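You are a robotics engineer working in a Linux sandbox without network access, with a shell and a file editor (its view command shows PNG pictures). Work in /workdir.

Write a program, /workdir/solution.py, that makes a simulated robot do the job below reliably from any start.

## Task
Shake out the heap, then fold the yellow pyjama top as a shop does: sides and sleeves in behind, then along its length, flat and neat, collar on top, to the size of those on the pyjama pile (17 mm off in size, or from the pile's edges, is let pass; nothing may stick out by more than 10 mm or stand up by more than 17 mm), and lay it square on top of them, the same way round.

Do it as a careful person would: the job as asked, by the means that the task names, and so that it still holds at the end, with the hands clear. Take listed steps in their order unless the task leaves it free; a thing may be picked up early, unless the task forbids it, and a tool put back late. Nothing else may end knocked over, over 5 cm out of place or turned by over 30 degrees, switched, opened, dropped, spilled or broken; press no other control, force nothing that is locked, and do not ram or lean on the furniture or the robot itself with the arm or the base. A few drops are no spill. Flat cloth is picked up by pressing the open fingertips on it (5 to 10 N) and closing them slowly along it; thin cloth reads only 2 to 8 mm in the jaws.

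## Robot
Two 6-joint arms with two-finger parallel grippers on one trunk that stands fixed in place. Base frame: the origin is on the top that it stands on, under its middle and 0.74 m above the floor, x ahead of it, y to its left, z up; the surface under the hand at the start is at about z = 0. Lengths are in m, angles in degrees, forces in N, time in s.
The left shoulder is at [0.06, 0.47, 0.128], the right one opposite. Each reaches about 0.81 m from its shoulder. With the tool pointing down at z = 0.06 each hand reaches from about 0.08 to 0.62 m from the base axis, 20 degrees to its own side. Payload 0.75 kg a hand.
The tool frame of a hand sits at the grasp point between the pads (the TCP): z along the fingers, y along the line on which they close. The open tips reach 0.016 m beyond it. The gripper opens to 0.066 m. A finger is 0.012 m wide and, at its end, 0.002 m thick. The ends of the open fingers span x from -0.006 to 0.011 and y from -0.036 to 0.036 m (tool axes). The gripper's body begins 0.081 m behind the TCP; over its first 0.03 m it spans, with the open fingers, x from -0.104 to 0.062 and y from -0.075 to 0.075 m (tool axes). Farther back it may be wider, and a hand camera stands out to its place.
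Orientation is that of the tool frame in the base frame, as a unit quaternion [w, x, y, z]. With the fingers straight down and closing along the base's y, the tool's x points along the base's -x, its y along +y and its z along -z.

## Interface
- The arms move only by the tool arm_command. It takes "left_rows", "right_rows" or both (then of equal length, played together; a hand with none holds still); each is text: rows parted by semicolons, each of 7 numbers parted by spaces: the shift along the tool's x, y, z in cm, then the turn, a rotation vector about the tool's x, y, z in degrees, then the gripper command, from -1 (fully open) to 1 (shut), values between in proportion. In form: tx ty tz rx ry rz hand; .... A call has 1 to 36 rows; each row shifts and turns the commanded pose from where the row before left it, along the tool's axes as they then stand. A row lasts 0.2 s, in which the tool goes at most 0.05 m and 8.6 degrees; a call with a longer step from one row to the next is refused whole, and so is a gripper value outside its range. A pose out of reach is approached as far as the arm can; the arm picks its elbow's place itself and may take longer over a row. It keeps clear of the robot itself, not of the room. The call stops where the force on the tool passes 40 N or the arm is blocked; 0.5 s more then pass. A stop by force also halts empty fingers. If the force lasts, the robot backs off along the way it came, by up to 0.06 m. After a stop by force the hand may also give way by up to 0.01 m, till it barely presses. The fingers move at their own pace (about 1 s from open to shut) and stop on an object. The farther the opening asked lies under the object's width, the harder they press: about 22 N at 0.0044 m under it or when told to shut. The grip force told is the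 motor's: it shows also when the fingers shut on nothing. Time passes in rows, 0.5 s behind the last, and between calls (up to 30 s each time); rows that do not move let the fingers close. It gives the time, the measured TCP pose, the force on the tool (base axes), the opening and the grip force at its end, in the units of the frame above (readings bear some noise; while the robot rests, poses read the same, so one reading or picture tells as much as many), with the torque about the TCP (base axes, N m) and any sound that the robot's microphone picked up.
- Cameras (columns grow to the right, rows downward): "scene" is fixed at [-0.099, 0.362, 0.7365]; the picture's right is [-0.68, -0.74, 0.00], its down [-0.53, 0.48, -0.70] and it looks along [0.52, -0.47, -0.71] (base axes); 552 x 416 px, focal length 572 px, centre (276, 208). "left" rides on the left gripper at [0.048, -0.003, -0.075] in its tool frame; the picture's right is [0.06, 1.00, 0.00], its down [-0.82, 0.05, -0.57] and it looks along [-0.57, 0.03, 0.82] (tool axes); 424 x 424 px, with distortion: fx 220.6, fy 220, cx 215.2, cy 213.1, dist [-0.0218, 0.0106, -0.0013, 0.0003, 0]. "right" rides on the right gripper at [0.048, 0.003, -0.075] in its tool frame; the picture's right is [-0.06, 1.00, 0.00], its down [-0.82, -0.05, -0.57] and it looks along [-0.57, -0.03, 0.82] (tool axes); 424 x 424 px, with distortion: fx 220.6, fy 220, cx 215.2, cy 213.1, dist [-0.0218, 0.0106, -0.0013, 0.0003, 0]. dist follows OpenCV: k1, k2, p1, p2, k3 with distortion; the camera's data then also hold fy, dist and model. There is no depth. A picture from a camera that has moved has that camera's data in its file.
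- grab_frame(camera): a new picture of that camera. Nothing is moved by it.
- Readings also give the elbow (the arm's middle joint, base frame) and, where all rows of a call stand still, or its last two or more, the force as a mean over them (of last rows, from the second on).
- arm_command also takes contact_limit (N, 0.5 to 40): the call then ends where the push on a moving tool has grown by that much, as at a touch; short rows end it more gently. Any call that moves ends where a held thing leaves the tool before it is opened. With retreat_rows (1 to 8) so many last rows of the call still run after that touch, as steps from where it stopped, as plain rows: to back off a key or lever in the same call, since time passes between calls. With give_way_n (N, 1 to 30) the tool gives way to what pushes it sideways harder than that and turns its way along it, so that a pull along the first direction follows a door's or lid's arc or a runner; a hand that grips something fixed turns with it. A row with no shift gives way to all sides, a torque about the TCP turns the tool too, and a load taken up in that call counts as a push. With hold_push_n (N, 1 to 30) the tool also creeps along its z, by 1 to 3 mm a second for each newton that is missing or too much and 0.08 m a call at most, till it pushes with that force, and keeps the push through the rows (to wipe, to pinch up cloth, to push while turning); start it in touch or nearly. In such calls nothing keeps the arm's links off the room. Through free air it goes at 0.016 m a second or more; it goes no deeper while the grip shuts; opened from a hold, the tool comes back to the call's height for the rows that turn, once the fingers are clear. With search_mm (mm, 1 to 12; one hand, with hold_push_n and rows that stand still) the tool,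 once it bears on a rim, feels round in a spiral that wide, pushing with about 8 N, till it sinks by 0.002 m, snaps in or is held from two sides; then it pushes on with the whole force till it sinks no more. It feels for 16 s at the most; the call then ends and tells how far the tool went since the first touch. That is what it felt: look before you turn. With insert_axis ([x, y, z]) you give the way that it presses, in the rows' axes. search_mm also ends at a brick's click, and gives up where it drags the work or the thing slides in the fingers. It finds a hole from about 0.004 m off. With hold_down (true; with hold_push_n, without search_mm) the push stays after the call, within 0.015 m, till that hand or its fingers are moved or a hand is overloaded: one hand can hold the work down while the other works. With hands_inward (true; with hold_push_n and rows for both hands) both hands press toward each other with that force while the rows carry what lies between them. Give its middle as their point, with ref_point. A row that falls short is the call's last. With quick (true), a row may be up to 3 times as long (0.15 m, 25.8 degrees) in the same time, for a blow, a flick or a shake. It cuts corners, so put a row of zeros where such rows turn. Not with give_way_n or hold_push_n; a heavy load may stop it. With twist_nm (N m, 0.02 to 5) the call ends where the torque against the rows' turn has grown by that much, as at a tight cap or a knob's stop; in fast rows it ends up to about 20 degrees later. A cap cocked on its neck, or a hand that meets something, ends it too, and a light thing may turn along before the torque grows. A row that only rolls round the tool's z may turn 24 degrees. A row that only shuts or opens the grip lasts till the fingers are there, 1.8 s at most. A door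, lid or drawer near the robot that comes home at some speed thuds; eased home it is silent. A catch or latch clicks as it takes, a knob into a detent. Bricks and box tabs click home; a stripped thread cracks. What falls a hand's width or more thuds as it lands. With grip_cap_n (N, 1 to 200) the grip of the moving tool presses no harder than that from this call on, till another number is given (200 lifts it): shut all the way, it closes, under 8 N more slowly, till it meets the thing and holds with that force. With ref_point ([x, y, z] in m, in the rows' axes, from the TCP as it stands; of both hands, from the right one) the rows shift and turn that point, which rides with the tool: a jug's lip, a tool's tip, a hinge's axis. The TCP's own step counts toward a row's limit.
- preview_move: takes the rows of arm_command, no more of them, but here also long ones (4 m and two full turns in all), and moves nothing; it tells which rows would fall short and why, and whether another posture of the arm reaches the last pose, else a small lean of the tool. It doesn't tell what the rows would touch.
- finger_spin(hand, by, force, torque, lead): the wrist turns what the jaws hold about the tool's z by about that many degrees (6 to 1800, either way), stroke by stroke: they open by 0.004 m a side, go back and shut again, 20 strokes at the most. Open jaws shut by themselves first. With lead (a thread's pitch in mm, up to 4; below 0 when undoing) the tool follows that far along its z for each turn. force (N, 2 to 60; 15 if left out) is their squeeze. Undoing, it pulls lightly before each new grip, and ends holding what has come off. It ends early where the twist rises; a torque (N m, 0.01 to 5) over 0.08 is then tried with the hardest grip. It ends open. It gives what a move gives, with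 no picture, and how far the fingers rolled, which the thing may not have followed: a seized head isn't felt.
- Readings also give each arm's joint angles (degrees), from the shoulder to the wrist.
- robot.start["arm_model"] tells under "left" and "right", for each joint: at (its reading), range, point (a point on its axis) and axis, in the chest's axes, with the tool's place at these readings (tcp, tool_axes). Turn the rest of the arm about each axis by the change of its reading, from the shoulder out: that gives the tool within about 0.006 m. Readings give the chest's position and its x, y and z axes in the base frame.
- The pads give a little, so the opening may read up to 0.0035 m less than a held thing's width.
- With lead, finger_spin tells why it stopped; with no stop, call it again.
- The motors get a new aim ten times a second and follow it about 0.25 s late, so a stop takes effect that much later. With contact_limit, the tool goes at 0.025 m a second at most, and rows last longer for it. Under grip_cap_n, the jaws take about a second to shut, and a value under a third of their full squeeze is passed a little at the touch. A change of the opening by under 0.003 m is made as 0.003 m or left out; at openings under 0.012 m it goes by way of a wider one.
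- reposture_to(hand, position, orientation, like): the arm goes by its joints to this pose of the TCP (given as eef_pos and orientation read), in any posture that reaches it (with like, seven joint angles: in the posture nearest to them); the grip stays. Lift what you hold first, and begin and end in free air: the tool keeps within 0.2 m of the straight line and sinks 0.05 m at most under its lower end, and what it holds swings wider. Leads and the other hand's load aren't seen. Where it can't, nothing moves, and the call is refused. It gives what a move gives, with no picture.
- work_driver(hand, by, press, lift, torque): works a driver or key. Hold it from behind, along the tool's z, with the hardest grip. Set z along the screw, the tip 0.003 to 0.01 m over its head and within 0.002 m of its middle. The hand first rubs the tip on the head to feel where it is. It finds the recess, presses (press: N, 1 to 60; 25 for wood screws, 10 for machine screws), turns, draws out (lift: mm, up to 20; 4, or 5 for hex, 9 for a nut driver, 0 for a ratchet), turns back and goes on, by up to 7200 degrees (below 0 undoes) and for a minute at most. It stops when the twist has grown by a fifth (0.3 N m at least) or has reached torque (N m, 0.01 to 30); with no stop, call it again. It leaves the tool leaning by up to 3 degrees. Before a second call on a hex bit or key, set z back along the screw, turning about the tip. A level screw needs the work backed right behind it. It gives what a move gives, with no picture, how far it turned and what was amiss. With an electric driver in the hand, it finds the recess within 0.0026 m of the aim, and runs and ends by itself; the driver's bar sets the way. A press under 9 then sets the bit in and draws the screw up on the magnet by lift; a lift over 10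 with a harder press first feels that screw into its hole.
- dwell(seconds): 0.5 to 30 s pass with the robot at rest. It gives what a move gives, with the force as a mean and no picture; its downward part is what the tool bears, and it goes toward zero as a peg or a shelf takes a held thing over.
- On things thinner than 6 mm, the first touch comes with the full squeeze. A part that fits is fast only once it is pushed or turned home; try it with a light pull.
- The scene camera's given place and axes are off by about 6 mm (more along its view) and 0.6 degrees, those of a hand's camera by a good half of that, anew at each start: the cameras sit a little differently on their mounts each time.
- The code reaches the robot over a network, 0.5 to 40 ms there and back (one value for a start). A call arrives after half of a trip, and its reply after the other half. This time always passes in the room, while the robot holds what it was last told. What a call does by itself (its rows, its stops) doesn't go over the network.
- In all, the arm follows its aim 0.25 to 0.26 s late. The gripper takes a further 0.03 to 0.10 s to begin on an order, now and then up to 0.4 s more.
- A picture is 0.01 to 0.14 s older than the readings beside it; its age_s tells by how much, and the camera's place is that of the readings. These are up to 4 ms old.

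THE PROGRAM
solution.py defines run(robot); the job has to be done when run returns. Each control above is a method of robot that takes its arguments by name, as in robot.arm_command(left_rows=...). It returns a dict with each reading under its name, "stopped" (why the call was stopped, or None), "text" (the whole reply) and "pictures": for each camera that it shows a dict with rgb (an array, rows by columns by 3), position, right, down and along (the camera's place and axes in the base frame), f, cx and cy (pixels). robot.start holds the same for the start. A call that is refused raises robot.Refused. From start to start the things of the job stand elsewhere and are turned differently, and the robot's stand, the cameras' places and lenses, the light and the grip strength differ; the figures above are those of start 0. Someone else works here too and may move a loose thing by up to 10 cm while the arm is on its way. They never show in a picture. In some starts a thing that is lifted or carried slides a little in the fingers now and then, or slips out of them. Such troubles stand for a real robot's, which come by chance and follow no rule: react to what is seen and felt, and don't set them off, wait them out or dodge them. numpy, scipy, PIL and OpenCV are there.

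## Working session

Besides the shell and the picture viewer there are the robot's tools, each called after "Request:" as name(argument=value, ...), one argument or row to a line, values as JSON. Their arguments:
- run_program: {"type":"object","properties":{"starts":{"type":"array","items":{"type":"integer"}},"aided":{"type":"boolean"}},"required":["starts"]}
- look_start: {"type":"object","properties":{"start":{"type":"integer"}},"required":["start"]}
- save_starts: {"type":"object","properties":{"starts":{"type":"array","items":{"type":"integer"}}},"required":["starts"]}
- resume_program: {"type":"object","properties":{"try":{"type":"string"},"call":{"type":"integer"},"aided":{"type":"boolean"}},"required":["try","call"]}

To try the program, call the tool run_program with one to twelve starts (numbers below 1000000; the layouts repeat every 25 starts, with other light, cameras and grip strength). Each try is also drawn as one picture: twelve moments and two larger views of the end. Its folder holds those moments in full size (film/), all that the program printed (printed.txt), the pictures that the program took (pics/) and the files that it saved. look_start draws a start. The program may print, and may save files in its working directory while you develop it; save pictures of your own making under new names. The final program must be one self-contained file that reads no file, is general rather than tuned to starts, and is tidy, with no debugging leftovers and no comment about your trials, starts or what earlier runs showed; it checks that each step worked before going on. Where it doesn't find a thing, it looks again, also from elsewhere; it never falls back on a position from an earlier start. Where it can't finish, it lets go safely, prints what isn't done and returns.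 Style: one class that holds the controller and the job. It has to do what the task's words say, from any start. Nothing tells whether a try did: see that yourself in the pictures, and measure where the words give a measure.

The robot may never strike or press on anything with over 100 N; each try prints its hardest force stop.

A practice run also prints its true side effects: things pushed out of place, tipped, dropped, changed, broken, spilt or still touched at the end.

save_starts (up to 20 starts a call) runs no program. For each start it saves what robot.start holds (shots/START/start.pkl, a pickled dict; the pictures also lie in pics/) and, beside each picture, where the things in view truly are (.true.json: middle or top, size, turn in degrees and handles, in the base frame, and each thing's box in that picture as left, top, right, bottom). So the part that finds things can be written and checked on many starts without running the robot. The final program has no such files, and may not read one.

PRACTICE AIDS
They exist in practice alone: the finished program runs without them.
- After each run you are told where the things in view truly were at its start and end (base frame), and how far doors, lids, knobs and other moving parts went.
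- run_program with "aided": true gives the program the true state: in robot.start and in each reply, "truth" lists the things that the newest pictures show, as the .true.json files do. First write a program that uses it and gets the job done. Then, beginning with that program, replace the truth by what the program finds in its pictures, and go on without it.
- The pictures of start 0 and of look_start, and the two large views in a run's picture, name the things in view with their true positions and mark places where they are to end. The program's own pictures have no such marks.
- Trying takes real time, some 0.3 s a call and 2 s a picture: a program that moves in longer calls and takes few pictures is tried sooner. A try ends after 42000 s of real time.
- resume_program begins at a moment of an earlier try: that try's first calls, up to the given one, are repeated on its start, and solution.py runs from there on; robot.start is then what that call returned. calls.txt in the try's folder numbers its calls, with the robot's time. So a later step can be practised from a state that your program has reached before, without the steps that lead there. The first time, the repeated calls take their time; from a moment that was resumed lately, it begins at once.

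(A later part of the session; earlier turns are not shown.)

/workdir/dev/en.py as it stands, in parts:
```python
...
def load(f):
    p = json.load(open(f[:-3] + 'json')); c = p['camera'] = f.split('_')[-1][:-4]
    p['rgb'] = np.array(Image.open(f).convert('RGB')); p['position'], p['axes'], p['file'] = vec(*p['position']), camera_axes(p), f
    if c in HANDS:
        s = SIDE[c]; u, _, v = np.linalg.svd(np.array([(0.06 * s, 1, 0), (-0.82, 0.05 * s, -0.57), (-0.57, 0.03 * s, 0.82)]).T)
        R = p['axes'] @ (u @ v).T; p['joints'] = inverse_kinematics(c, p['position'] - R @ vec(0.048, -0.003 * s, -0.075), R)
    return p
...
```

Request:
run_program(
  starts=[401,403,405,407,409,411,415,417,419,421,423,424],
)

```text
start 401: the program ran to its end; ended at 647 s after 491 calls; force stops 0; side effects: none; picture: runs/037_start401/film.png
truly, at the start (base frame, m): yellow pyjama top middle [0.288, 0.057, 0.032], its own corners (two of the hem, then the upper outer ends) [[0.209, 0.053, 0.001], [0.281, 0.062, 0.001], [0.337, -0.041, 0.001], [0.233, 0.134, 0.001]], the middle of its top edge [0.372, 0.035, 0.005], 20% lying open; folded pyjama top middle [0.316, -0.428, 0.031], turned -75.0 degrees; folded pyjama top middle [0.326, -0.415, 0.01], turned -77.0 degrees
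truly, at the end (base frame, m): yellow pyjama top middle [0.307, -0.441, 0.054], its own corners (two of the hem, then the upper outer ends) [[0.375, -0.408, 0.051], [0.364, -0.444, 0.055], [0.334, -0.392, 0.054], [0.364, -0.466, 0.057]], the middle of its top edge [0.421, -0.422, 0.055], 28% lying open; folded pyjama top middle [0.323, -0.442, 0.031], turned -81.0 degrees; folded pyjama top middle [0.335, -0.431, 0.01], turned -81.0 degrees
Against the pile, the top's length is +5 mm and its width +14 mm.
The top lies folded on the pile.

start 403: the program ran to its end; ended at 670 s after 488 calls; force stops 0; side effects: none; picture: runs/037_start403/film.png
truly, at the start (base frame, m): yellow pyjama top middle [0.288, 0.057, 0.032], its own corners (two of the hem, then the upper outer ends) [[0.209, 0.053, 0.001], [0.281, 0.062, 0.001], [0.337, -0.041, 0.001], [0.233, 0.134, 0.001]], the middle of its top edge [0.372, 0.035, 0.005], 20% lying open; folded pyjama top middle [0.266, -0.358, 0.031], turned -59.0 degrees; folded pyjama top middle [0.271, -0.353, 0.01], turned -61.0 degrees
truly, at the end (base frame, m): yellow pyjama top middle [0.263, -0.371, 0.053], its own corners (two of the hem, then the upper outer ends) [[0.328, -0.341, 0.056], [0.31, -0.367, 0.051], [0.289, -0.324, 0.054], [0.313, -0.41, 0.052]], the middle of its top edge [0.367, -0.337, 0.048], 27% lying open; folded pyjama top middle [0.274, -0.365, 0.031], turned -64.0 degrees; folded pyjama top middle [0.282, -0.361, 0.01], turned -64.0 degrees
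Against the pile, the top's length is +11 mm and its width +10 mm.
The top lies folded on the pile.

start 405: the program ran to its end; ended at 627 s after 466 calls; force stops 1, the hardest at 40 N; side effects: none; picture: runs/037_start405/film.png
truly, at the start (base frame, m): yellow pyjama top middle [0.282, 0.039, 0.032], its own corners (two of the hem, then the upper outer ends) [[0.361, 0.044, 0.001], [0.289, 0.035, 0.001], [0.233, 0.137, 0.001], [0.337, -0.038, 0.001]], the middle of its top edge [0.198, 0.061, 0.005], 20% lying open; folded pyjama top middle [0.359, -0.411, 0.031], turned -77.0 degrees; folded pyjama top middle [0.369, -0.398, 0.01], turned -80.0 degrees
truly, at the end (base frame, m): yellow pyjama top middle [0.361, -0.422, 0.053], its own corners (two of the hem, then the upper outer ends) [[0.436, -0.416, 0.058], [0.413, -0.458, 0.05], [0.356, -0.4, 0.055], [0.395, -0.458, 0.047]], the middle of its top edge [0.47, -0.415, 0.043], 27% lying open; folded pyjama top middle [0.365, -0.426, 0.031], turned -82.0 degrees; folded pyjama top middle [0.377, -0.415, 0.01], turned -82.0 degrees
Against the pile, the top's length is -3 mm and its width +15 mm.
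The top lies folded on the pile.

start 407: the program ran to its end; ended at 615 s after 482 calls; force stops 0; side effects: none; picture: runs/037_start407/film.png
truly, at the start (base frame, m): yellow pyjama top middle [0.288, 0.057, 0.032], its own corners (two of the hem, then the upper outer ends) [[0.209, 0.053, 0.001], [0.281, 0.062, 0.001], [0.337, -0.041, 0.001], [0.233, 0.134, 0.001]], the middle of its top edge [0.372, 0.035, 0.005], 20% lying open; folded pyjama top middle [0.347, -0.354, 0.031], turned -61.0 degrees; folded pyjama top middle [0.353, -0.349, 0.01], turned -64.0 degrees
truly, at the end (base frame, m): yellow pyjama top middle [0.334, -0.369, 0.053], its own corners (two of the hem, then the upper outer ends) [[0.398, -0.331, 0.05], [0.379, -0.41, 0.056], [0.347, -0.318, 0.055], [0.383, -0.393, 0.052]], the middle of its top edge [0.445, -0.333, 0.043], 29% lying open; folded pyjama top middle [0.355, -0.366, 0.031], turned -65.0 degrees; folded pyjama top middle [0.363, -0.363, 0.01], turned -65.0 degrees
Against the pile, the top's length is +9 mm and its width +6 mm.
The top lies folded on the pile.

start 409: the program ran to its end; ended at 726 s after 523 calls; force stops 0; side effects: none; picture: runs/037_start409/film.png
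truly, at the start (base frame, m): yellow pyjama top middle [0.282, 0.039, 0.032], its own corners (two of the hem, then the upper outer ends) [[0.361, 0.043, 0.001], [0.289, 0.034, 0.001], [0.233, 0.137, 0.001], [0.337, -0.038, 0.001]], the middle of its top edge [0.198, 0.061, 0.005], 20% lying open; folded pyjama top middle [0.285, -0.353, 0.031], turned -92.0 degrees; folded pyjama top middle [0.295, -0.352, 0.01], turned -95.0 degrees
truly, at the end (base frame, m): yellow pyjama top middle [0.283, -0.368, 0.053], its own corners (two of the hem, then the upper outer ends) [[0.373, -0.36, 0.046], [0.339, -0.404, 0.053], [0.3, -0.347, 0.057], [0.306, -0.428, 0.051]], the middle of its top edge [0.398, -0.383, 0.043], 27% lying open; folded pyjama top middle [0.301, -0.371, 0.01], turned -96.0 degrees
Against the pile, the top's length is -10 mm and its width +2 mm.
Against the pile, the top's length is -3 mm and its width +4 mm.
The top lies folded on the pile.

start 411: the program ran to its end; ended at 774 s after 577 calls; force stops 0; side effects: none; picture: runs/037_start411/film.png
truly, at the start (base frame, m): yellow pyjama top middle [0.282, 0.039, 0.032], its own corners (two of the hem, then the upper outer ends) [[0.361, 0.044, 0.001], [0.289, 0.035, 0.001], [0.233, 0.137, 0.001], [0.337, -0.038, 0.001]], the middle of its top edge [0.198, 0.061, 0.005], 20% lying open
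truly, at the end (base frame, m): yellow pyjama top middle [0.458, -0.456, 0.054], its own corners (two of the hem, then the upper outer ends) [[0.515, -0.447, 0.052], [0.507, -0.464, 0.056], [0.466, -0.413, 0.057], [0.485, -0.503, 0.054]], the middle of its top edge [0.564, -0.468, 0.046], 27% lying open; folded pyjama top middle [0.469, -0.464, 0.031], turned -91.0 degrees; folded pyjama top middle [0.481, -0.463, 0.01], turned -92.0 degrees
Against the pile, the top's length is -7 mm and its width +5 mm.
The top lies folded on the pile.

start 415: the program ran to its end; ended at 714 s after 531 calls; force stops 0; side effects: none; picture: runs/037_start415/film.png
truly, at the start (base frame, m): yellow pyjama top middle [0.288, 0.057, 0.032], its own corners (two of the hem, then the upper outer ends) [[0.209, 0.053, 0.001], [0.281, 0.062, 0.001], [0.337, -0.041, 0.001], [0.233, 0.134, 0.001]], the middle of its top edge [0.372, 0.035, 0.005], 20% lying open; folded pyjama top middle [0.39, -0.343, 0.031], turned -104.0 degrees; folded pyjama top middle [0.4, -0.343, 0.01], turned -106.0 degrees
truly, at the end (base frame, m): yellow pyjama top middle [0.388, -0.347, 0.053], its own corners (two of the hem, then the upper outer ends) [[0.468, -0.35, 0.052], [0.434, -0.37, 0.053], [0.427, -0.314, 0.054], [0.412, -0.403, 0.051]], the middle of its top edge [0.483, -0.362, 0.043], 27% lying open; folded pyjama top middle [0.397, -0.342, 0.031], turned -101.0 degrees; folded pyjama top middle [0.409, -0.349, 0.01], turned -101.0 degrees
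Against the pile, the top's length is +11 mm and its width +2 mm.
The top lies folded on the pile.

start 417: the program ran to its end; ended at 795 s after 571 calls; force stops 0; side effects: none; picture: runs/037_start417/film.png
truly, at the start (base frame, m): yellow pyjama top middle [0.288, 0.107, 0.032], its own corners (two of the hem, then the upper outer ends) [[0.209, 0.103, 0.001], [0.281, 0.112, 0.001], [0.337, 0.009, 0.001], [0.233, 0.184, 0.001]], the middle of its top edge [0.372, 0.085, 0.005], 20% lying open; folded pyjama top middle [0.294, -0.362, 0.031], turned -103.0 degrees; folded pyjama top middle [0.304, -0.363, 0.01], turned -106.0 degrees
truly, at the end (base frame, m): yellow pyjama top middle [0.285, -0.376, 0.052], its own corners (two of the hem, then the upper outer ends) [[0.361, -0.384, 0.049], [0.337, -0.413, 0.05], [0.326, -0.352, 0.054], [0.298, -0.439, 0.05]], the middle of its top edge [0.396, -0.41, 0.043], 27% lying open; folded pyjama top middle [0.296, -0.38, 0.031], turned -106.0 degrees; folded pyjama top middle [0.309, -0.384, 0.01], turned -106.0 degrees
Against the pile, the top's length is +11 mm and its width +11 mm.
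Against the pile, the top's length is +7 mm and its width +11 mm.
The top lies folded on the pile.

start 419: the program ran to its end; ended at 1810 s after 1285 calls; force stops 0; side effects: none; picture: runs/037_start419/film.png
truly, at the start (base frame, m): yellow pyjama top middle [0.288, 0.057, 0.032], its own corners (two of the hem, then the upper outer ends) [[0.209, 0.053, 0.001], [0.281, 0.062, 0.001], [0.337, -0.041, 0.001], [0.233, 0.134, 0.001]], the middle of its top edge [0.372, 0.035, 0.005], 20% lying open; folded pyjama top middle [0.421, -0.375, 0.031], turned -107.0 degrees; folded pyjama top middle [0.431, -0.374, 0.01], turned -109.0 degrees
truly, at the end (base frame, m): yellow pyjama top middle [0.406, -0.379, 0.054], its own corners (two of the hem, then the upper outer ends) [[0.488, -0.357, 0.055], [0.453, -0.427, 0.053], [0.447, -0.347, 0.058], [0.411, -0.451, 0.051]], the middle of its top edge [0.513, -0.424, 0.055], 26% lying open; folded pyjama top middle [0.417, -0.386, 0.031], turned -109.0 degrees; folded pyjama top middle [0.43, -0.39, 0.01], turned -110.0 degrees
Against the pile, the top's length is +16 mm and its width +22 mm.
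While laying the top on the pile, the top has not come to the pile's size: starting over.
While laying the top flat, the cloth has slipped or caught.
Against the pile, the top's length is -6 mm and its width +9 mm.
The top lies folded on the pile.

start 421: the program ran to its end; ended at 685 s after 501 calls; force stops 0; side effects: none; picture: runs/037_start421/film.png
truly, at the start (base frame, m): yellow pyjama top middle [0.282, 0.039, 0.032], its own corners (two of the hem, then the upper outer ends) [[0.361, 0.043, 0.001], [0.289, 0.034, 0.001], [0.233, 0.137, 0.001], [0.337, -0.038, 0.001]], the middle of its top edge [0.198, 0.061, 0.005], 20% lying open
truly, at the end (base frame, m): yellow pyjama top middle [0.449, -0.437, 0.053], its own corners (two of the hem, then the upper outer ends) [[0.506, -0.405, 0.045], [0.491, -0.439, 0.049], [0.446, -0.397, 0.061], [0.507, -0.471, 0.054]], the middle of its top edge [0.535, -0.396, 0.043], 27% lying open; folded pyjama top middle [0.459, -0.43, 0.031], turned -60.0 degrees; folded pyjama top middle [0.467, -0.426, 0.01], turned -60.0 degrees
Against the pile, the top's length is +5 mm and its width +6 mm.
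The top lies folded on the pile.

start 423: the program ran to its end; ended at 645 s after 490 calls; force stops 0; side effects: none; picture: runs/037_start423/film.png
truly, at the start (base frame, m): yellow pyjama top middle [0.282, 0.039, 0.032], its own corners (two of the hem, then the upper outer ends) [[0.361, 0.044, 0.001], [0.289, 0.035, 0.001], [0.233, 0.137, 0.001], [0.337, -0.038, 0.001]], the middle of its top edge [0.198, 0.061, 0.005], 20% lying open; folded pyjama top middle [0.455, -0.416, 0.031], turned -113.0 degrees; folded pyjama top middle [0.464, -0.411, 0.01], turned -116.0 degrees
truly, at the end (base frame, m): yellow pyjama top middle [0.439, -0.421, 0.053], its own corners (two of the hem, then the upper outer ends) [[0.52, -0.437, 0.056], [0.482, -0.455, 0.052], [0.463, -0.388, 0.054], [0.446, -0.474, 0.051]], the middle of its top edge [0.536, -0.48, 0.054], 27% lying open; folded pyjama top middle [0.447, -0.424, 0.031], turned -117.0 degrees; folded pyjama top middle [0.455, -0.42, 0.01], turned -117.0 degrees
Against the pile, the top's length is +1 mm and its width +12 mm.
The top lies folded on the pile.

start 424: the program ran to its end; ended at 2563 s after 1889 calls; force stops 1, the hardest at 40 N; side effects: none; picture: runs/037_start424/film.png
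truly, at the start (base frame, m): yellow pyjama top middle [0.288, 0.057, 0.032], its own corners (two of the hem, then the upper outer ends) [[0.209, 0.053, 0.001], [0.281, 0.062, 0.001], [0.337, -0.041, 0.001], [0.233, 0.134, 0.001]], the middle of its top edge [0.372, 0.035, 0.005], 20% lying open; folded pyjama top middle [0.406, -0.387, 0.031], turned -71.0 degrees; folded pyjama top middle [0.414, -0.378, 0.01], turned -73.0 degrees
truly, at the end (base frame, m): yellow pyjama top middle [0.409, -0.395, 0.054], its own corners (two of the hem, then the upper outer ends) [[0.48, -0.369, 0.061], [0.484, -0.385, 0.06], [0.421, -0.342, 0.055], [0.46, -0.434, 0.054]], the middle of its top edge [0.494, -0.366, 0.045], 26% lying open; folded pyjama top middle [0.416, -0.379, 0.031], turned -71.0 degrees; folded pyjama top middle [0.428, -0.373, 0.01], turned -70.0 degrees
Against the pile, the top's length is -4 mm and its width +18 mm.
While laying the top on the pile, the cloth has slipped or caught.
Against the pile, the top's length is -1 mm and its width +17 mm.
While laying the top on the pile, the top has not come to the pile's size: starting over.
Against the pile, the top's length is +3 mm and its width +3 mm.
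While laying the top on the pile, the top has not come to lie square on the pile: starting over.
Against the pile, the top's length is -2 mm and its width +2 mm.
The top lies folded on the pile.
```

```bash
cd /workdir/dev; for f in en.py en2.py en3.py sp.py sp2.py; do echo "#### $f"; cat $f; done; head -c 600 ends.json; ls ../runs/037_start401 ../runs/037_start401/film; ls ../runs/037_start401/pics | tail -5; ls ../runs/037_start401/pics | wc -l
```

```text
#### en.py
"""end state of clean runs, from the saved pictures"""
import glob, json, os, pickle, sys
from PIL import Image
exec(open('/workdir/dev/old/solution_035.py').read())
def load(f):
    p = json.load(open(f[:-3] + 'json')); c = p['camera'] = f.split('_')[-1][:-4]
    p['rgb'] = np.array(Image.open(f).convert('RGB')); p['position'], p['axes'], p['file'] = vec(*p['position']), camera_axes(p), f
    if c in HANDS:
        s = SIDE[c]; u, _, v = np.linalg.svd(np.array([(0.06 * s, 1, 0), (-0.82, 0.05 * s, -0.57), (-0.57, 0.03 * s, 0.82)]).T)
        R = p['axes'] @ (u @ v).T; p['joints'] = inverse_kinematics(c, p['position'] - R @ vec(0.048, -0.003 * s, -0.075), R)
    return p
def files(d): return sorted(glob.glob(d + '/pics/*.png'), key=lambda f: int(os.path.basename(f).split('_')[0]))
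def errors_of(d):
    c = '/tmp/err_' + os.path.basename(d) + '.pkl'
    if not os.path.exists(c):
        F = [f for f in files(d) if not os.path.basename(f).startswith('000')][:28]
        pickle.dump(calibrate([load(f) for f in F])[0], open(c, 'wb'))
    return pickle.load(open(c, 'rb'))
def placed(d, F):
    E, out = errors_of(d), []
    for f in F:
        p = load(f); p['place'], p['view'] = corrected_camera(p, E[p['camera']]); p['layers'] = colour_layers(p); out.append(p)
    return out
if __name__ == '__main__':
    for d in sys.argv[1:]: errors_of(d)
#### en2.py
exec(open('/workdir/dev/en.py').read().split("if __name__ == '__main__'")[0])
sys.path.insert(0,'/workdir/dev'); import vw
TRUE = json.load(open('/workdir/dev/ends.json'))
def pile_of(s): x, y, yaw = TRUE[s]; return dict(middle=vec(x, y, 0), heading=yaw + 90, length=.229, width=.189)
def over(P, pile, z=0.058, sig=0.05):
    X, Y = np.meshgrid(np.arange(.145, -.145, -.0008), np.arange(.13, -.13, -.0008), indexing='ij'); pts = spot(pile, X[..., None], Y[..., None], z); tot = acc = 0
    for p in P:
        px = project(p, pts)[0]
        w = cv2.remap(1 - cv2.dilate(finger_mask(p), square(15)).astype('f4'), px, None, cv2.INTER_LINEAR) * cv2.remap(p['layers'][..., 3].astype('f4') / 255, px, None, cv2.INTER_LINEAR) ** 4
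        w = w * np.exp(-((pts - p['place'])[..., :2] ** 2).sum(2) / sig ** 2) + 1e-14 * w
        acc = acc + w[..., None] * cv2.remap(p['rgb'], px, None, cv2.INTER_CUBIC); tot = tot + w
    m = (acc / (tot[..., None] + 1e-30)).clip(0, 255).astype('u1'); H, W = X.shape
    cv2.rectangle(m, (W // 2 - 118, H // 2 - 143), (W // 2 + 118, H // 2 + 143), (255, 255, 255), 1)
    return m
if __name__ == '__main__':
    ims = []
    for d in sorted(glob.glob(f'/workdir/runs/{sys.argv[1]}_start*')):
        s = d.split('start')[1]; P = placed(d, files(d)[-4:]); pile = pile_of(s)
        local = seen_from(pile, outline(cloth_in(P, PILE_TOP + 0.014)['patch'])); b = overhangs(pile, local)
        print(s, 'collar fold left right', (1000 * b).round().ravel(), 'size', (1000 * b.sum(1)).round(), fault_of(pile, local))
        m = over(P, pile); cv2.putText(m, s, (4, 14), 0, 0.5, (255, 255, 255), 1); ims.append(m)
    vw.sheet(ims, 4, '/workdir/pics/v.png')
#### en3.py
exec(open('/workdir/dev/en2.py').read().split("\nif __name__ == '__main__':\n")[0])
START = {"300":[0.374,-0.37,-88],"302":[0.385,-0.43,-69],"304":[0.457,-0.412,-117],"308":[0.44,-0.411,-89],"310":[0.398,-0.377,-75],"312":[0.358,-0.369,-105],"314":[0.287,-0.399,-70],"316":[0.382,-0.382,-106],"318":[0.442,-0.394,-102],"320":[0.455,-0.344,-118],"322":[0.453,-0.348,-97]}
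def weave(p):
    g = np.log(p['rgb'][..., :2].mean(2, dtype=np.float32) + 8)
    return np.dstack([cv2.GaussianBlur(g, (0, 0), 0.7) - cv2.GaussianBlur(g, (0, 0), 1.8), p['layers'][..., 3] / np.float32(255)])
L, A = np.mgrid[-0.14:0.14:0.001, -0.125:0.125:0.001]
def relief(P, pile):
    levels, W, scores = np.arange(0.0, 0.06, 0.001), [weave(p) for p in P], []
    for z in levels:
        pts = spot(pile, L[..., None], A[..., None], PILE_TOP + z)
        V = np.array([cv2.remap(w, project(p, pts)[0], None, cv2.INTER_LINEAR) for p, w in zip(P, W)]); seen = V[..., 1] > 0.99
        a = np.array([v / np.sqrt(cv2.GaussianBlur(v * v, (0, 0), 3) + 2e-6) for v in V[..., 0] * seen]); n = seen.sum(0)
        scores.append(cv2.GaussianBlur(((a.sum(0) ** 2 - (a * a).sum(0)) / np.maximum(n * (n - 1), 1)).astype('f4'), (0, 0), 6))
    scores = np.array(scores); return levels[scores.argmax(0)], scores.max(0)
def marks(P, pile, H):
    """moon and stars, each at its own height"""
    Hs = cv2.medianBlur((H * 1000).astype('u1'), 21) / 1000
    pts = spot(pile, L[..., None], A[..., None], PILE_TOP + Hs[..., None]); acc = tot = 0
    for p in P:
        px = project(p, pts)[0]; w = cv2.remap((1 - cv2.dilate(finger_mask(p), square(9))).astype('f4'), px, None, cv2.INTER_LINEAR) > .99
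        rgb = cv2.remap(p['rgb'], px, None, cv2.INTER_LINEAR).astype('f4') + 3; acc = acc + w * np.log(rgb[..., 2] / rgb[..., 0]); tot = tot + w
    b = (acc / (tot + 1e-9)).astype('f4'); b -= np.median(b[60:200, 70:180])
    n, lab, st, c = cv2.connectedComponentsWithStats((b > 0.4).astype('u1'))
    return np.array([(-0.14 + .001 * c[k, 1], -0.125 + .001 * c[k, 0]) for k in range(1, n) if 40 < st[k, 4] < 4000 and 0 < c[k, 1] < 185 and 40 < c[k, 0] < 210])
ims = []
for d in sorted(glob.glob(f'/workdir/runs/{sys.argv[1]}_start*')):
    s = d.split('start')[1]; F = files(d); pile = pile_of(s); B = placed(d, F[-4:]); O = placed(d, F[-8:-4])
    c = cloth_in(O, PILE_TOP + 0.01); e = square_end(c['patch'], .189, .15, heading_of(centre_of(c['patch']) - centre_of(c['white'])))
    there = dict(pile, middle=spot(e, e['length'] / 2, 0), heading=e['heading'])
    (HB, SB), (HO, SO) = relief(B, pile), relief(O, there); mb, mo = marks(B, pile, HB), marks(O, there, HO)
    pairs = [(o, b) for o in mo for b in mb if np.linalg.norm(o - b) < 0.022]; o, b = (np.array(x) @ (1, 1j) for x in zip(*pairs))
    r = np.sum(np.conj(o - o.mean()) * (b - b.mean())); scale = abs(r) / np.sum(abs(o - o.mean()) ** 2); r /= abs(r)
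    z = (seen_from(there, outline(c['patch'])) @ (1, 1j) - o.mean()) * r + b.mean(); local = np.c_[z.real, z.imag]
    bb = overhangs(pile, local) + CELL / 2
    bias = ''
    if s in START:
        x, y, yaw = START[s]; p0 = pile_in(placed(d, F[31:35])); bias = (1000 * seen_from(dict(middle=vec(x, y, 0), heading=yaw + 90), p0['middle'])).round()
    inner = (abs(L) < .1) & (abs(A) < .078); ok = inner & (SB > 0.12)
    print(s, 'collar fold left right', (1000 * bb).round().ravel(), 'size', (1000 * bb.sum(1)).round(), 'turn %.0f' % np.degrees(np.angle(r)), 'marks', len(o), 'res %.1f scale %.3f' % (1000 * abs((o - o.mean()) * r + b.mean() - b).max(), scale),
          'pile seen-true', bias, 'height 50/99', (1000 * np.percentile(HB[ok], [50, 99])).round(), 'valid %.2f' % (ok.sum() / inner.sum()))
    im = cv2.applyColorMap(np.clip(HB / 0.05 * 255, 0, 255).astype('u1'), cv2.COLORMAP_TURBO)[::-1, ::-1, ::-1].copy(); im[SB[::-1, ::-1] < 0.1] //= 4
    cv2.polylines(im, [np.round(np.c_[125 - 1000 * local[:, 1], 140 - 1000 * local[:, 0]]).astype('i4')], True, (255, 255, 0), 1); cv2.rectangle(im, (31, 26), (219, 254), (255, 255, 255), 1)
    cv2.putText(im, s, (4, 14), 0, 0.5, (255, 255, 255), 1); ims.append(im)
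vw.sheet(ims, 4, '/workdir/pics/v.png')
#### sp.py
"""collect the overhead views of accepted end states"""
exec(open('/workdir/dev/en2.py').read().split("\nif __name__ == '__main__':\n")[0])
out = {}
for d in sorted(glob.glob('/workdir/runs/03[2-5]_start*')):
    s = d.split('start')[1]
    if os.path.exists(d + '/log.txt'):
        T = open(d + '/log.txt').read()
        if 'GOOD' not in T: continue
        k = int([l for l in T.split('GOOD')[0].split('\n') if 'KEEP' in l and ' laid ' in l][-1].split('KEEP ')[1].split()[0])
        K = pickle.load(open(f'{d}/k{k:03d}_laid.pkl', 'rb')); O, pile = K['pics'], K['pile']
        for p in O: p['layers'] = colour_layers(p)
    else:
        O = placed(d, files(d)[-8:-4]); c = cloth_in(O, PILE_TOP + 0.01); e = square_end(c['patch'], .189, .15, heading_of(centre_of(c['patch']) - centre_of(c['white'])))
        pile = dict(middle=spot(e, e['length'] / 2, 0), heading=e['heading'], length=.229, width=.189)
        corners = vec(-1, 1, 1, 1, 1, -1, -1, -1).reshape(4, 2) * (pile["length"] / 2, pile["width"] / 2); cells = seen_from(pile, plan_points(0.0)) / np.abs(corners[0])
        for p, a, b in zip(O, corners, np.roll(corners, 1, axis=0)): p["trust"] = 1 + 30 * (cells @ np.sign((a + b).round(6)) >= np.abs(cells).max(2)).astype(np.uint8)
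    out[s] = O, pile, seen_from(pile, outline(cloth_in(O, PILE_TOP + 0.016)['patch']))
pickle.dump(out, open('/tmp/sp.pkl', 'wb')); print(len(out))
#### sp2.py
exec(open('/workdir/dev/en2.py').read().split("\nif __name__ == '__main__':\n")[0])
D = pickle.load(open('/tmp/sp.pkl', 'rb')); ims = []
for s, (O, pile, local) in list(D.items())[int(sys.argv[1]):int(sys.argv[2])]:
    two = []
    for side, p in ((1, O[1]), (-1, O[3])):
        X, Y = np.meshgrid(np.arange(.11, -.125, -.0008), np.arange(.115, .05, -.000625)[::side] * side, indexing='ij')
        im = cv2.remap(p['rgb'], project(p, spot(pile, X[..., None], Y[..., None], .056))[0], None, cv2.INTER_CUBIC)
        im = np.clip((im.astype('f4') / np.median(im[..., 0][im[..., 0] > 70]) - 0.25) * 260, 0, 255).astype('u1'); im[-6:, ::16] = 255
        two += [im, np.zeros((len(im), 2, 3), 'u1')]
    im = np.hstack(two); cv2.putText(im, s, (85, 14), 0, 0.5, (255, 255, 255), 1); ims.append(im)
    print(s, [(1000 * (seen_from(pile, O[k]['place']) - (0, sd * .0945)))[1].round().item() for k, sd in ((1, 1), (3, -1))], end='; ')
vw.sheet(ims, 6, '/workdir/pics/v.png')
{"300":[0.381,-0.384,-92],"302":[0.39,-0.443,-73],"304":[0.451,-0.42,-120],"306":[0.378,-0.441,-93],"308":[0.446,-0.426,-94],"310":[0.403,-0.389,-79],
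"312":[0.361,-0.384,-108],"314":[0.291,-0.414,-73],"316":[0.387,-0.392,-108],"318":[0.447,-0.412,-107],"320":[0.453,-0.355,-123],"322":[0.445,-0.357,-103]}
../runs/037_start401:
calls.txt
film
film.png
pics
printed.txt
solution.py

../runs/037_start401/film:
00_0s.png
01_23s.png
02_52s.png
03_77s.png
04_110s.png
05_144s.png
06_204s.png
07_256s.png
08_354s.png
09_442s.png
10_585s.png
11_647s.png
532_right.png
535_right.json
535_right.png
538_right.json
538_right.png
318
```

View /workdir/runs/037_start424/film.png

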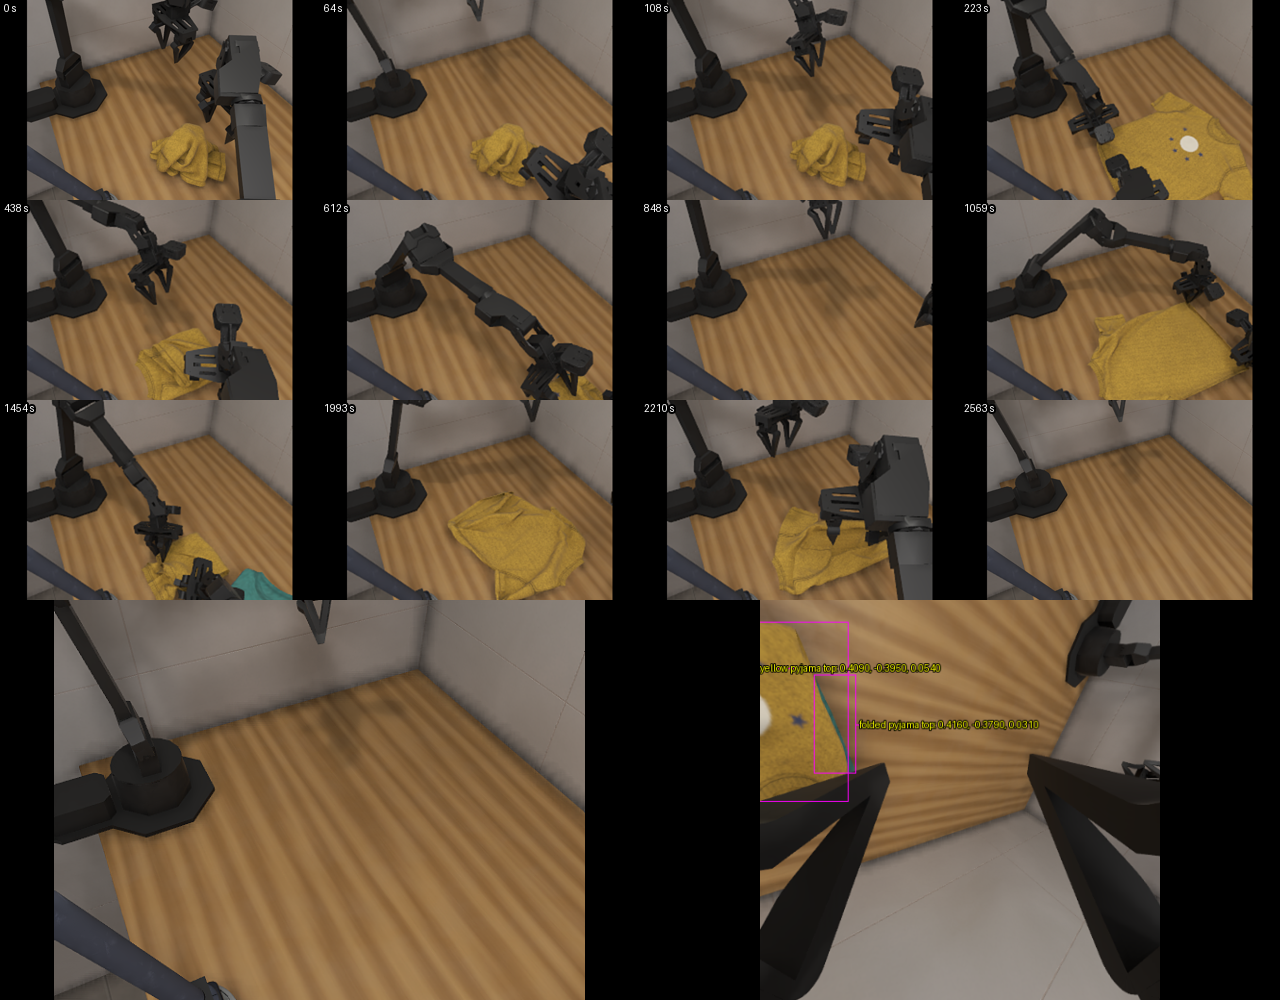

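```bash
cd /workdir/dev; python3 - <<'EOF'
import json
E=json.load(open('ends.json'))
E.update({"401":[0.323,-0.442,-81],"403":[0.274,-0.365,-64],"405":[0.365,-0.426,-82],"407":[0.355,-0.366,-65],"409":[0.289,-0.369,-95.5],"411":[0.469,-0.464,-91],"415":[0.397,-0.342,-101],"417":[0.296,-0.38,-106],"419":[0.417,-0.386,-109],"421":[0.459,-0.43,-60],"423":[0.447,-0.424,-117],"424":[0.416,-0.379,-71]})
json.dump(E,open('ends.json','w'))
s=open('en3.py').read()
s=s.replace('START = {','START = {"401":[0.316,-0.428,-75],"403":[0.266,-0.358,-59],"405":[0.359,-0.411,-77],"407":[0.347,-0.354,-61],"409":[0.285,-0.353,-92],"415":[0.39,-0.343,-104],"417":[0.294,-0.362,-103],"419":[0.421,-0.375,-107],"421":[0.451,-0.42,-56],"423":[0.455,-0.416,-113],"424":[0.406,-0.387,-71],')
open('en3.py','w').write(s)
EOF
sed -i "s/03\[2-5\]_start/037_start/" sp.py
time (python3 en.py /workdir/runs/037_start40* /workdir/runs/037_start411 & python3 en.py /workdir/runs/037_start41[579] /workdir/runs/037_start42*; wait)
python3 en2.py 037; cp ../pics/v.png ../pics/e2.png; python3 en3.py 037; cp ../pics/v.png ../pics/e3.png; python3 sp.py; python3 sp2.py 0 12; cp ../pics/v.png ../pics/e4.png
```

```text
401 collar fold left right [-8.  8.  8.  7.] size [-0. 15.] None
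403 collar fold left right [-1.  4.  2.  5.] size [3. 7.] None
405 collar fold left right [  5. -14.   8.   1.] size [-8.  9.] the top has not come to lie square on the pile
407 collar fold left right [-7.  8.  8. -2.] size [1. 6.] None
409 collar fold left right [ -0. -10.  -6.   6.] size [-10.   0.] None
411 collar fold left right [-6. -9.  8. -4.] size [-15.   4.] the top has not come to the pile's size
415 collar fold left right [-1. -5. -5.  2.] size [-6. -4.] None
417 collar fold left right [-6.  8.  3.  2.] size [1. 5.] None
419 collar fold left right [-11.  -7.  -2.   1.] size [-18.  -1.] the top has not come to the pile's size
421 collar fold left right [1. 1. 3. 1.] size [2. 5.] None
423 collar fold left right [-5. -8. -1.  5.] size [-13.   4.] the top has not come to the pile's size
424 collar fold left right [-12.  -3. -12.  12.] size [-15.   1.] the top has not come to the pile's size
401 collar fold left right [-4. 10. 10.  7.] size [ 6. 17.] turn 4 marks 6 res 0.4 scale 1.000 pile seen-true [-5. -1.] height 50/99 [24. 31.] valid 0.96
403 collar fold left right [4. 8. 5. 5.] size [12. 10.] turn -5 marks 6 res 7.9 scale 0.977 pile seen-true [-3. -0.] height 50/99 [23. 31.] valid 0.98
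405 collar fold left right [  7. -12.  11.   3.] size [-5. 14.] turn -4 marks 5 res 0.9 scale 0.992 pile seen-true [ 2. -1.] height 50/99 [23. 31.] valid 0.96
407 collar fold left right [-1. 10.  9. -4.] size [9. 5.] turn -1 marks 6 res 1.2 scale 0.998 pile seen-true [-3.  1.] height 50/99 [24. 32.] valid 0.98
409 collar fold left right [ 5. -8. -4.  8.] size [-3.  4.] turn -1 marks 5 res 0.2 scale 1.000 pile seen-true [-2. -6.] height 50/99 [24. 29.] valid 0.98
411 collar fold left right [-0. -7. 10. -5.] size [-7.  6.] turn 1 marks 5 res 0.4 scale 0.995 pile seen-true  height 50/99 [27. 37.] valid 0.99
415 collar fold left right [-3. -4. -3.  4.] size [-7.  1.] turn 1 marks 6 res 0.1 scale 0.999 pile seen-true [-4.  3.] height 50/99 [21. 27.] valid 0.97
417 collar fold left right [-4. 10.  5.  4.] size [6. 9.] turn -3 marks 6 res 0.7 scale 1.006 pile seen-true [-11.   1.] height 50/99 [21. 54.] valid 0.98
419 collar fold left right [-2. -6.  1.  5.] size [-8.  6.] turn -2 marks 6 res 1.5 scale 0.986 pile seen-true [-1. -6.] height 50/99 [24. 29.] valid 0.97
421 collar fold left right [4. 2. 7. 1.] size [5. 8.] turn -2 marks 6 res 0.6 scale 0.996 pile seen-true [-2.  3.] height 50/99 [27. 35.] valid 0.97
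423 collar fold left right [ 4. -7.  3.  8.] size [-2. 11.] turn 1 marks 6 res 2.5 scale 1.008 pile seen-true [-4. -0.] height 50/99 [22. 28.] valid 1.00
424 collar fold left right [-11.  -2. -10.  15.] size [-13.   5.] turn 3 marks 6 res 0.2 scale 1.000 pile seen-true [-4.  2.] height 50/99 [22. 44.] valid 0.98
12
401 [0.0, 6.0]; 403 [-2.0, 6.0]; 405 [-10.0, 1.0]; 407 [3.0, 4.0]; 409 [-2.0, 4.0]; 411 [-13.0, -9.0]; 415 [-11.0, 103.0]; 417 [0.0, 7.0]; 419 [-9.0, 2.0]; 421 [-0.0, 5.0]; 423 [-5.0, 0.0]; 424 [41.0, 125.0]; 
real	0m44.059s
user	1m22.716s
sys	0m3.032s
```

View /workdir/pics/e2.png

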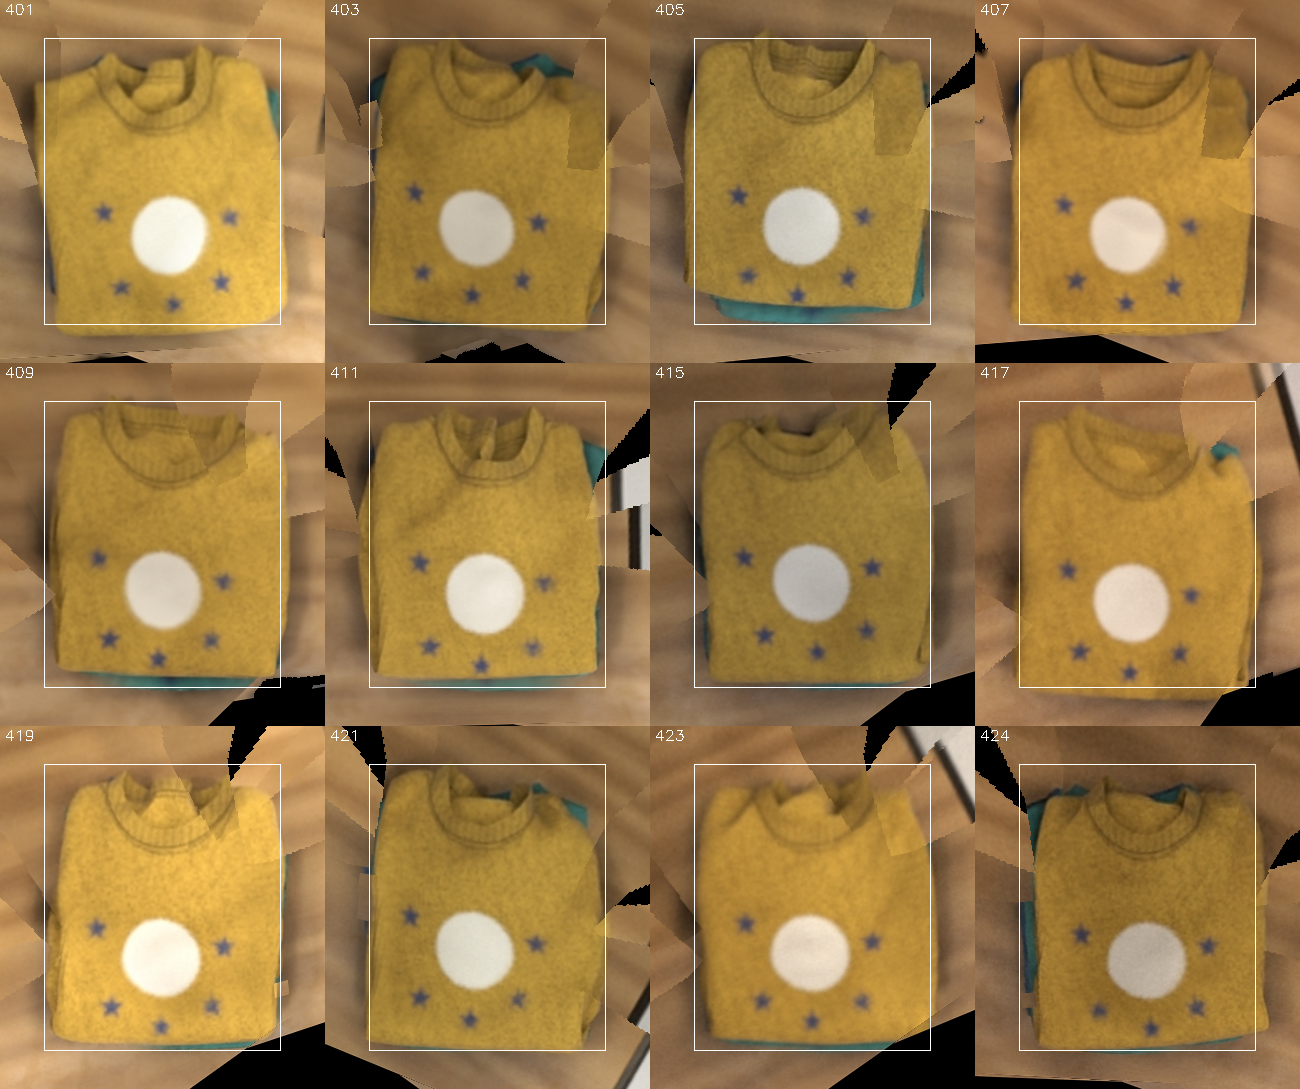

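View /workdir/pics/e3.png

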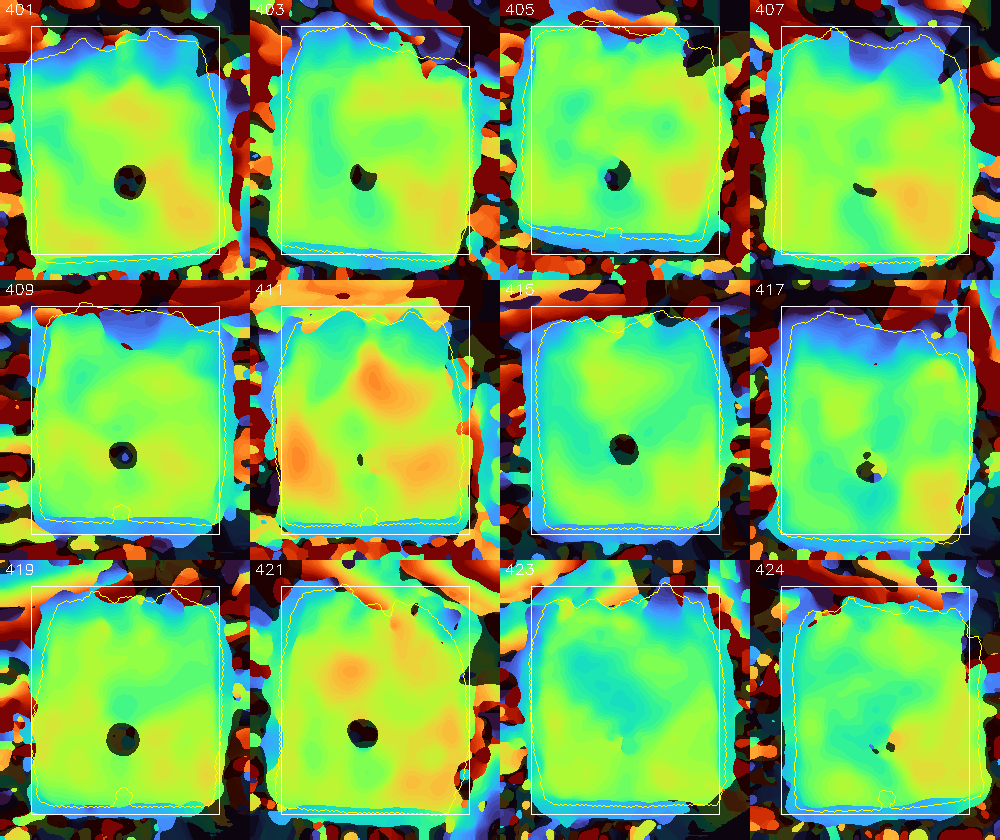

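View /workdir/pics/e4.png

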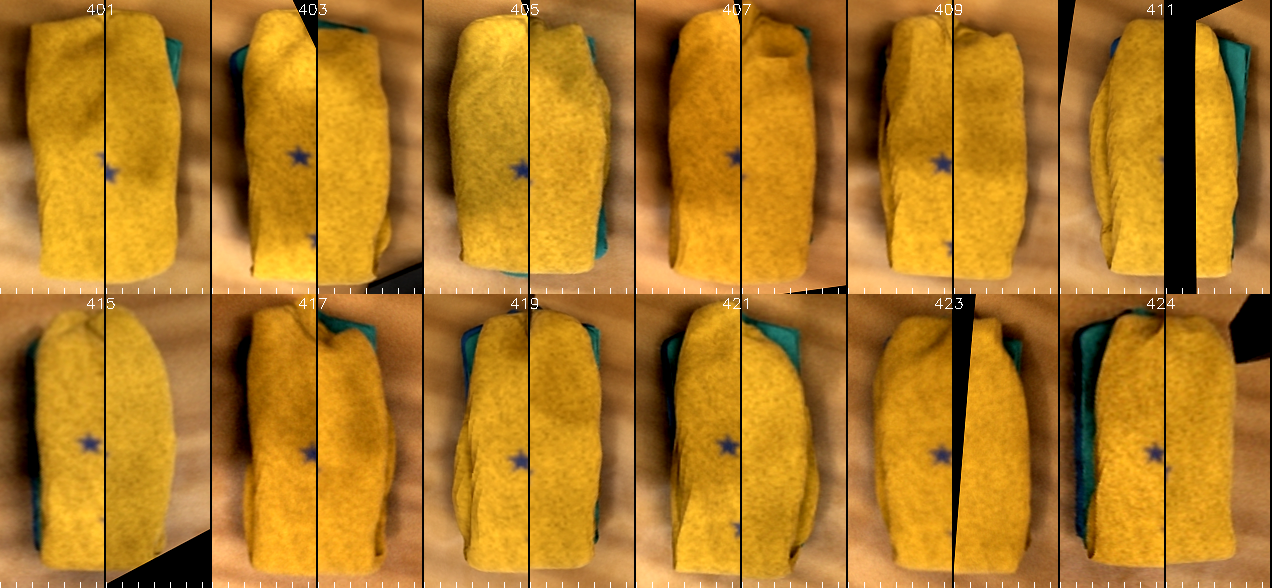

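```bash
cd /workdir; diff solution.py dev/old/solution_037.py && echo same; wc solution.py; grep -n "PATIENCE" solution.py; ls; ls tries 2>/dev/null | tail -15
```

```text
same
 1624 11250 89821 solution.py
63:PATIENCE = 10200.0  # After so many seconds by the clock the top is not laid out anew, which leaves time to end in good order.
821:        self.undone, self.deadline = "shaking out the heap", time.time() + PATIENCE
dev
pics
runs
shots
solution.py
start0
```

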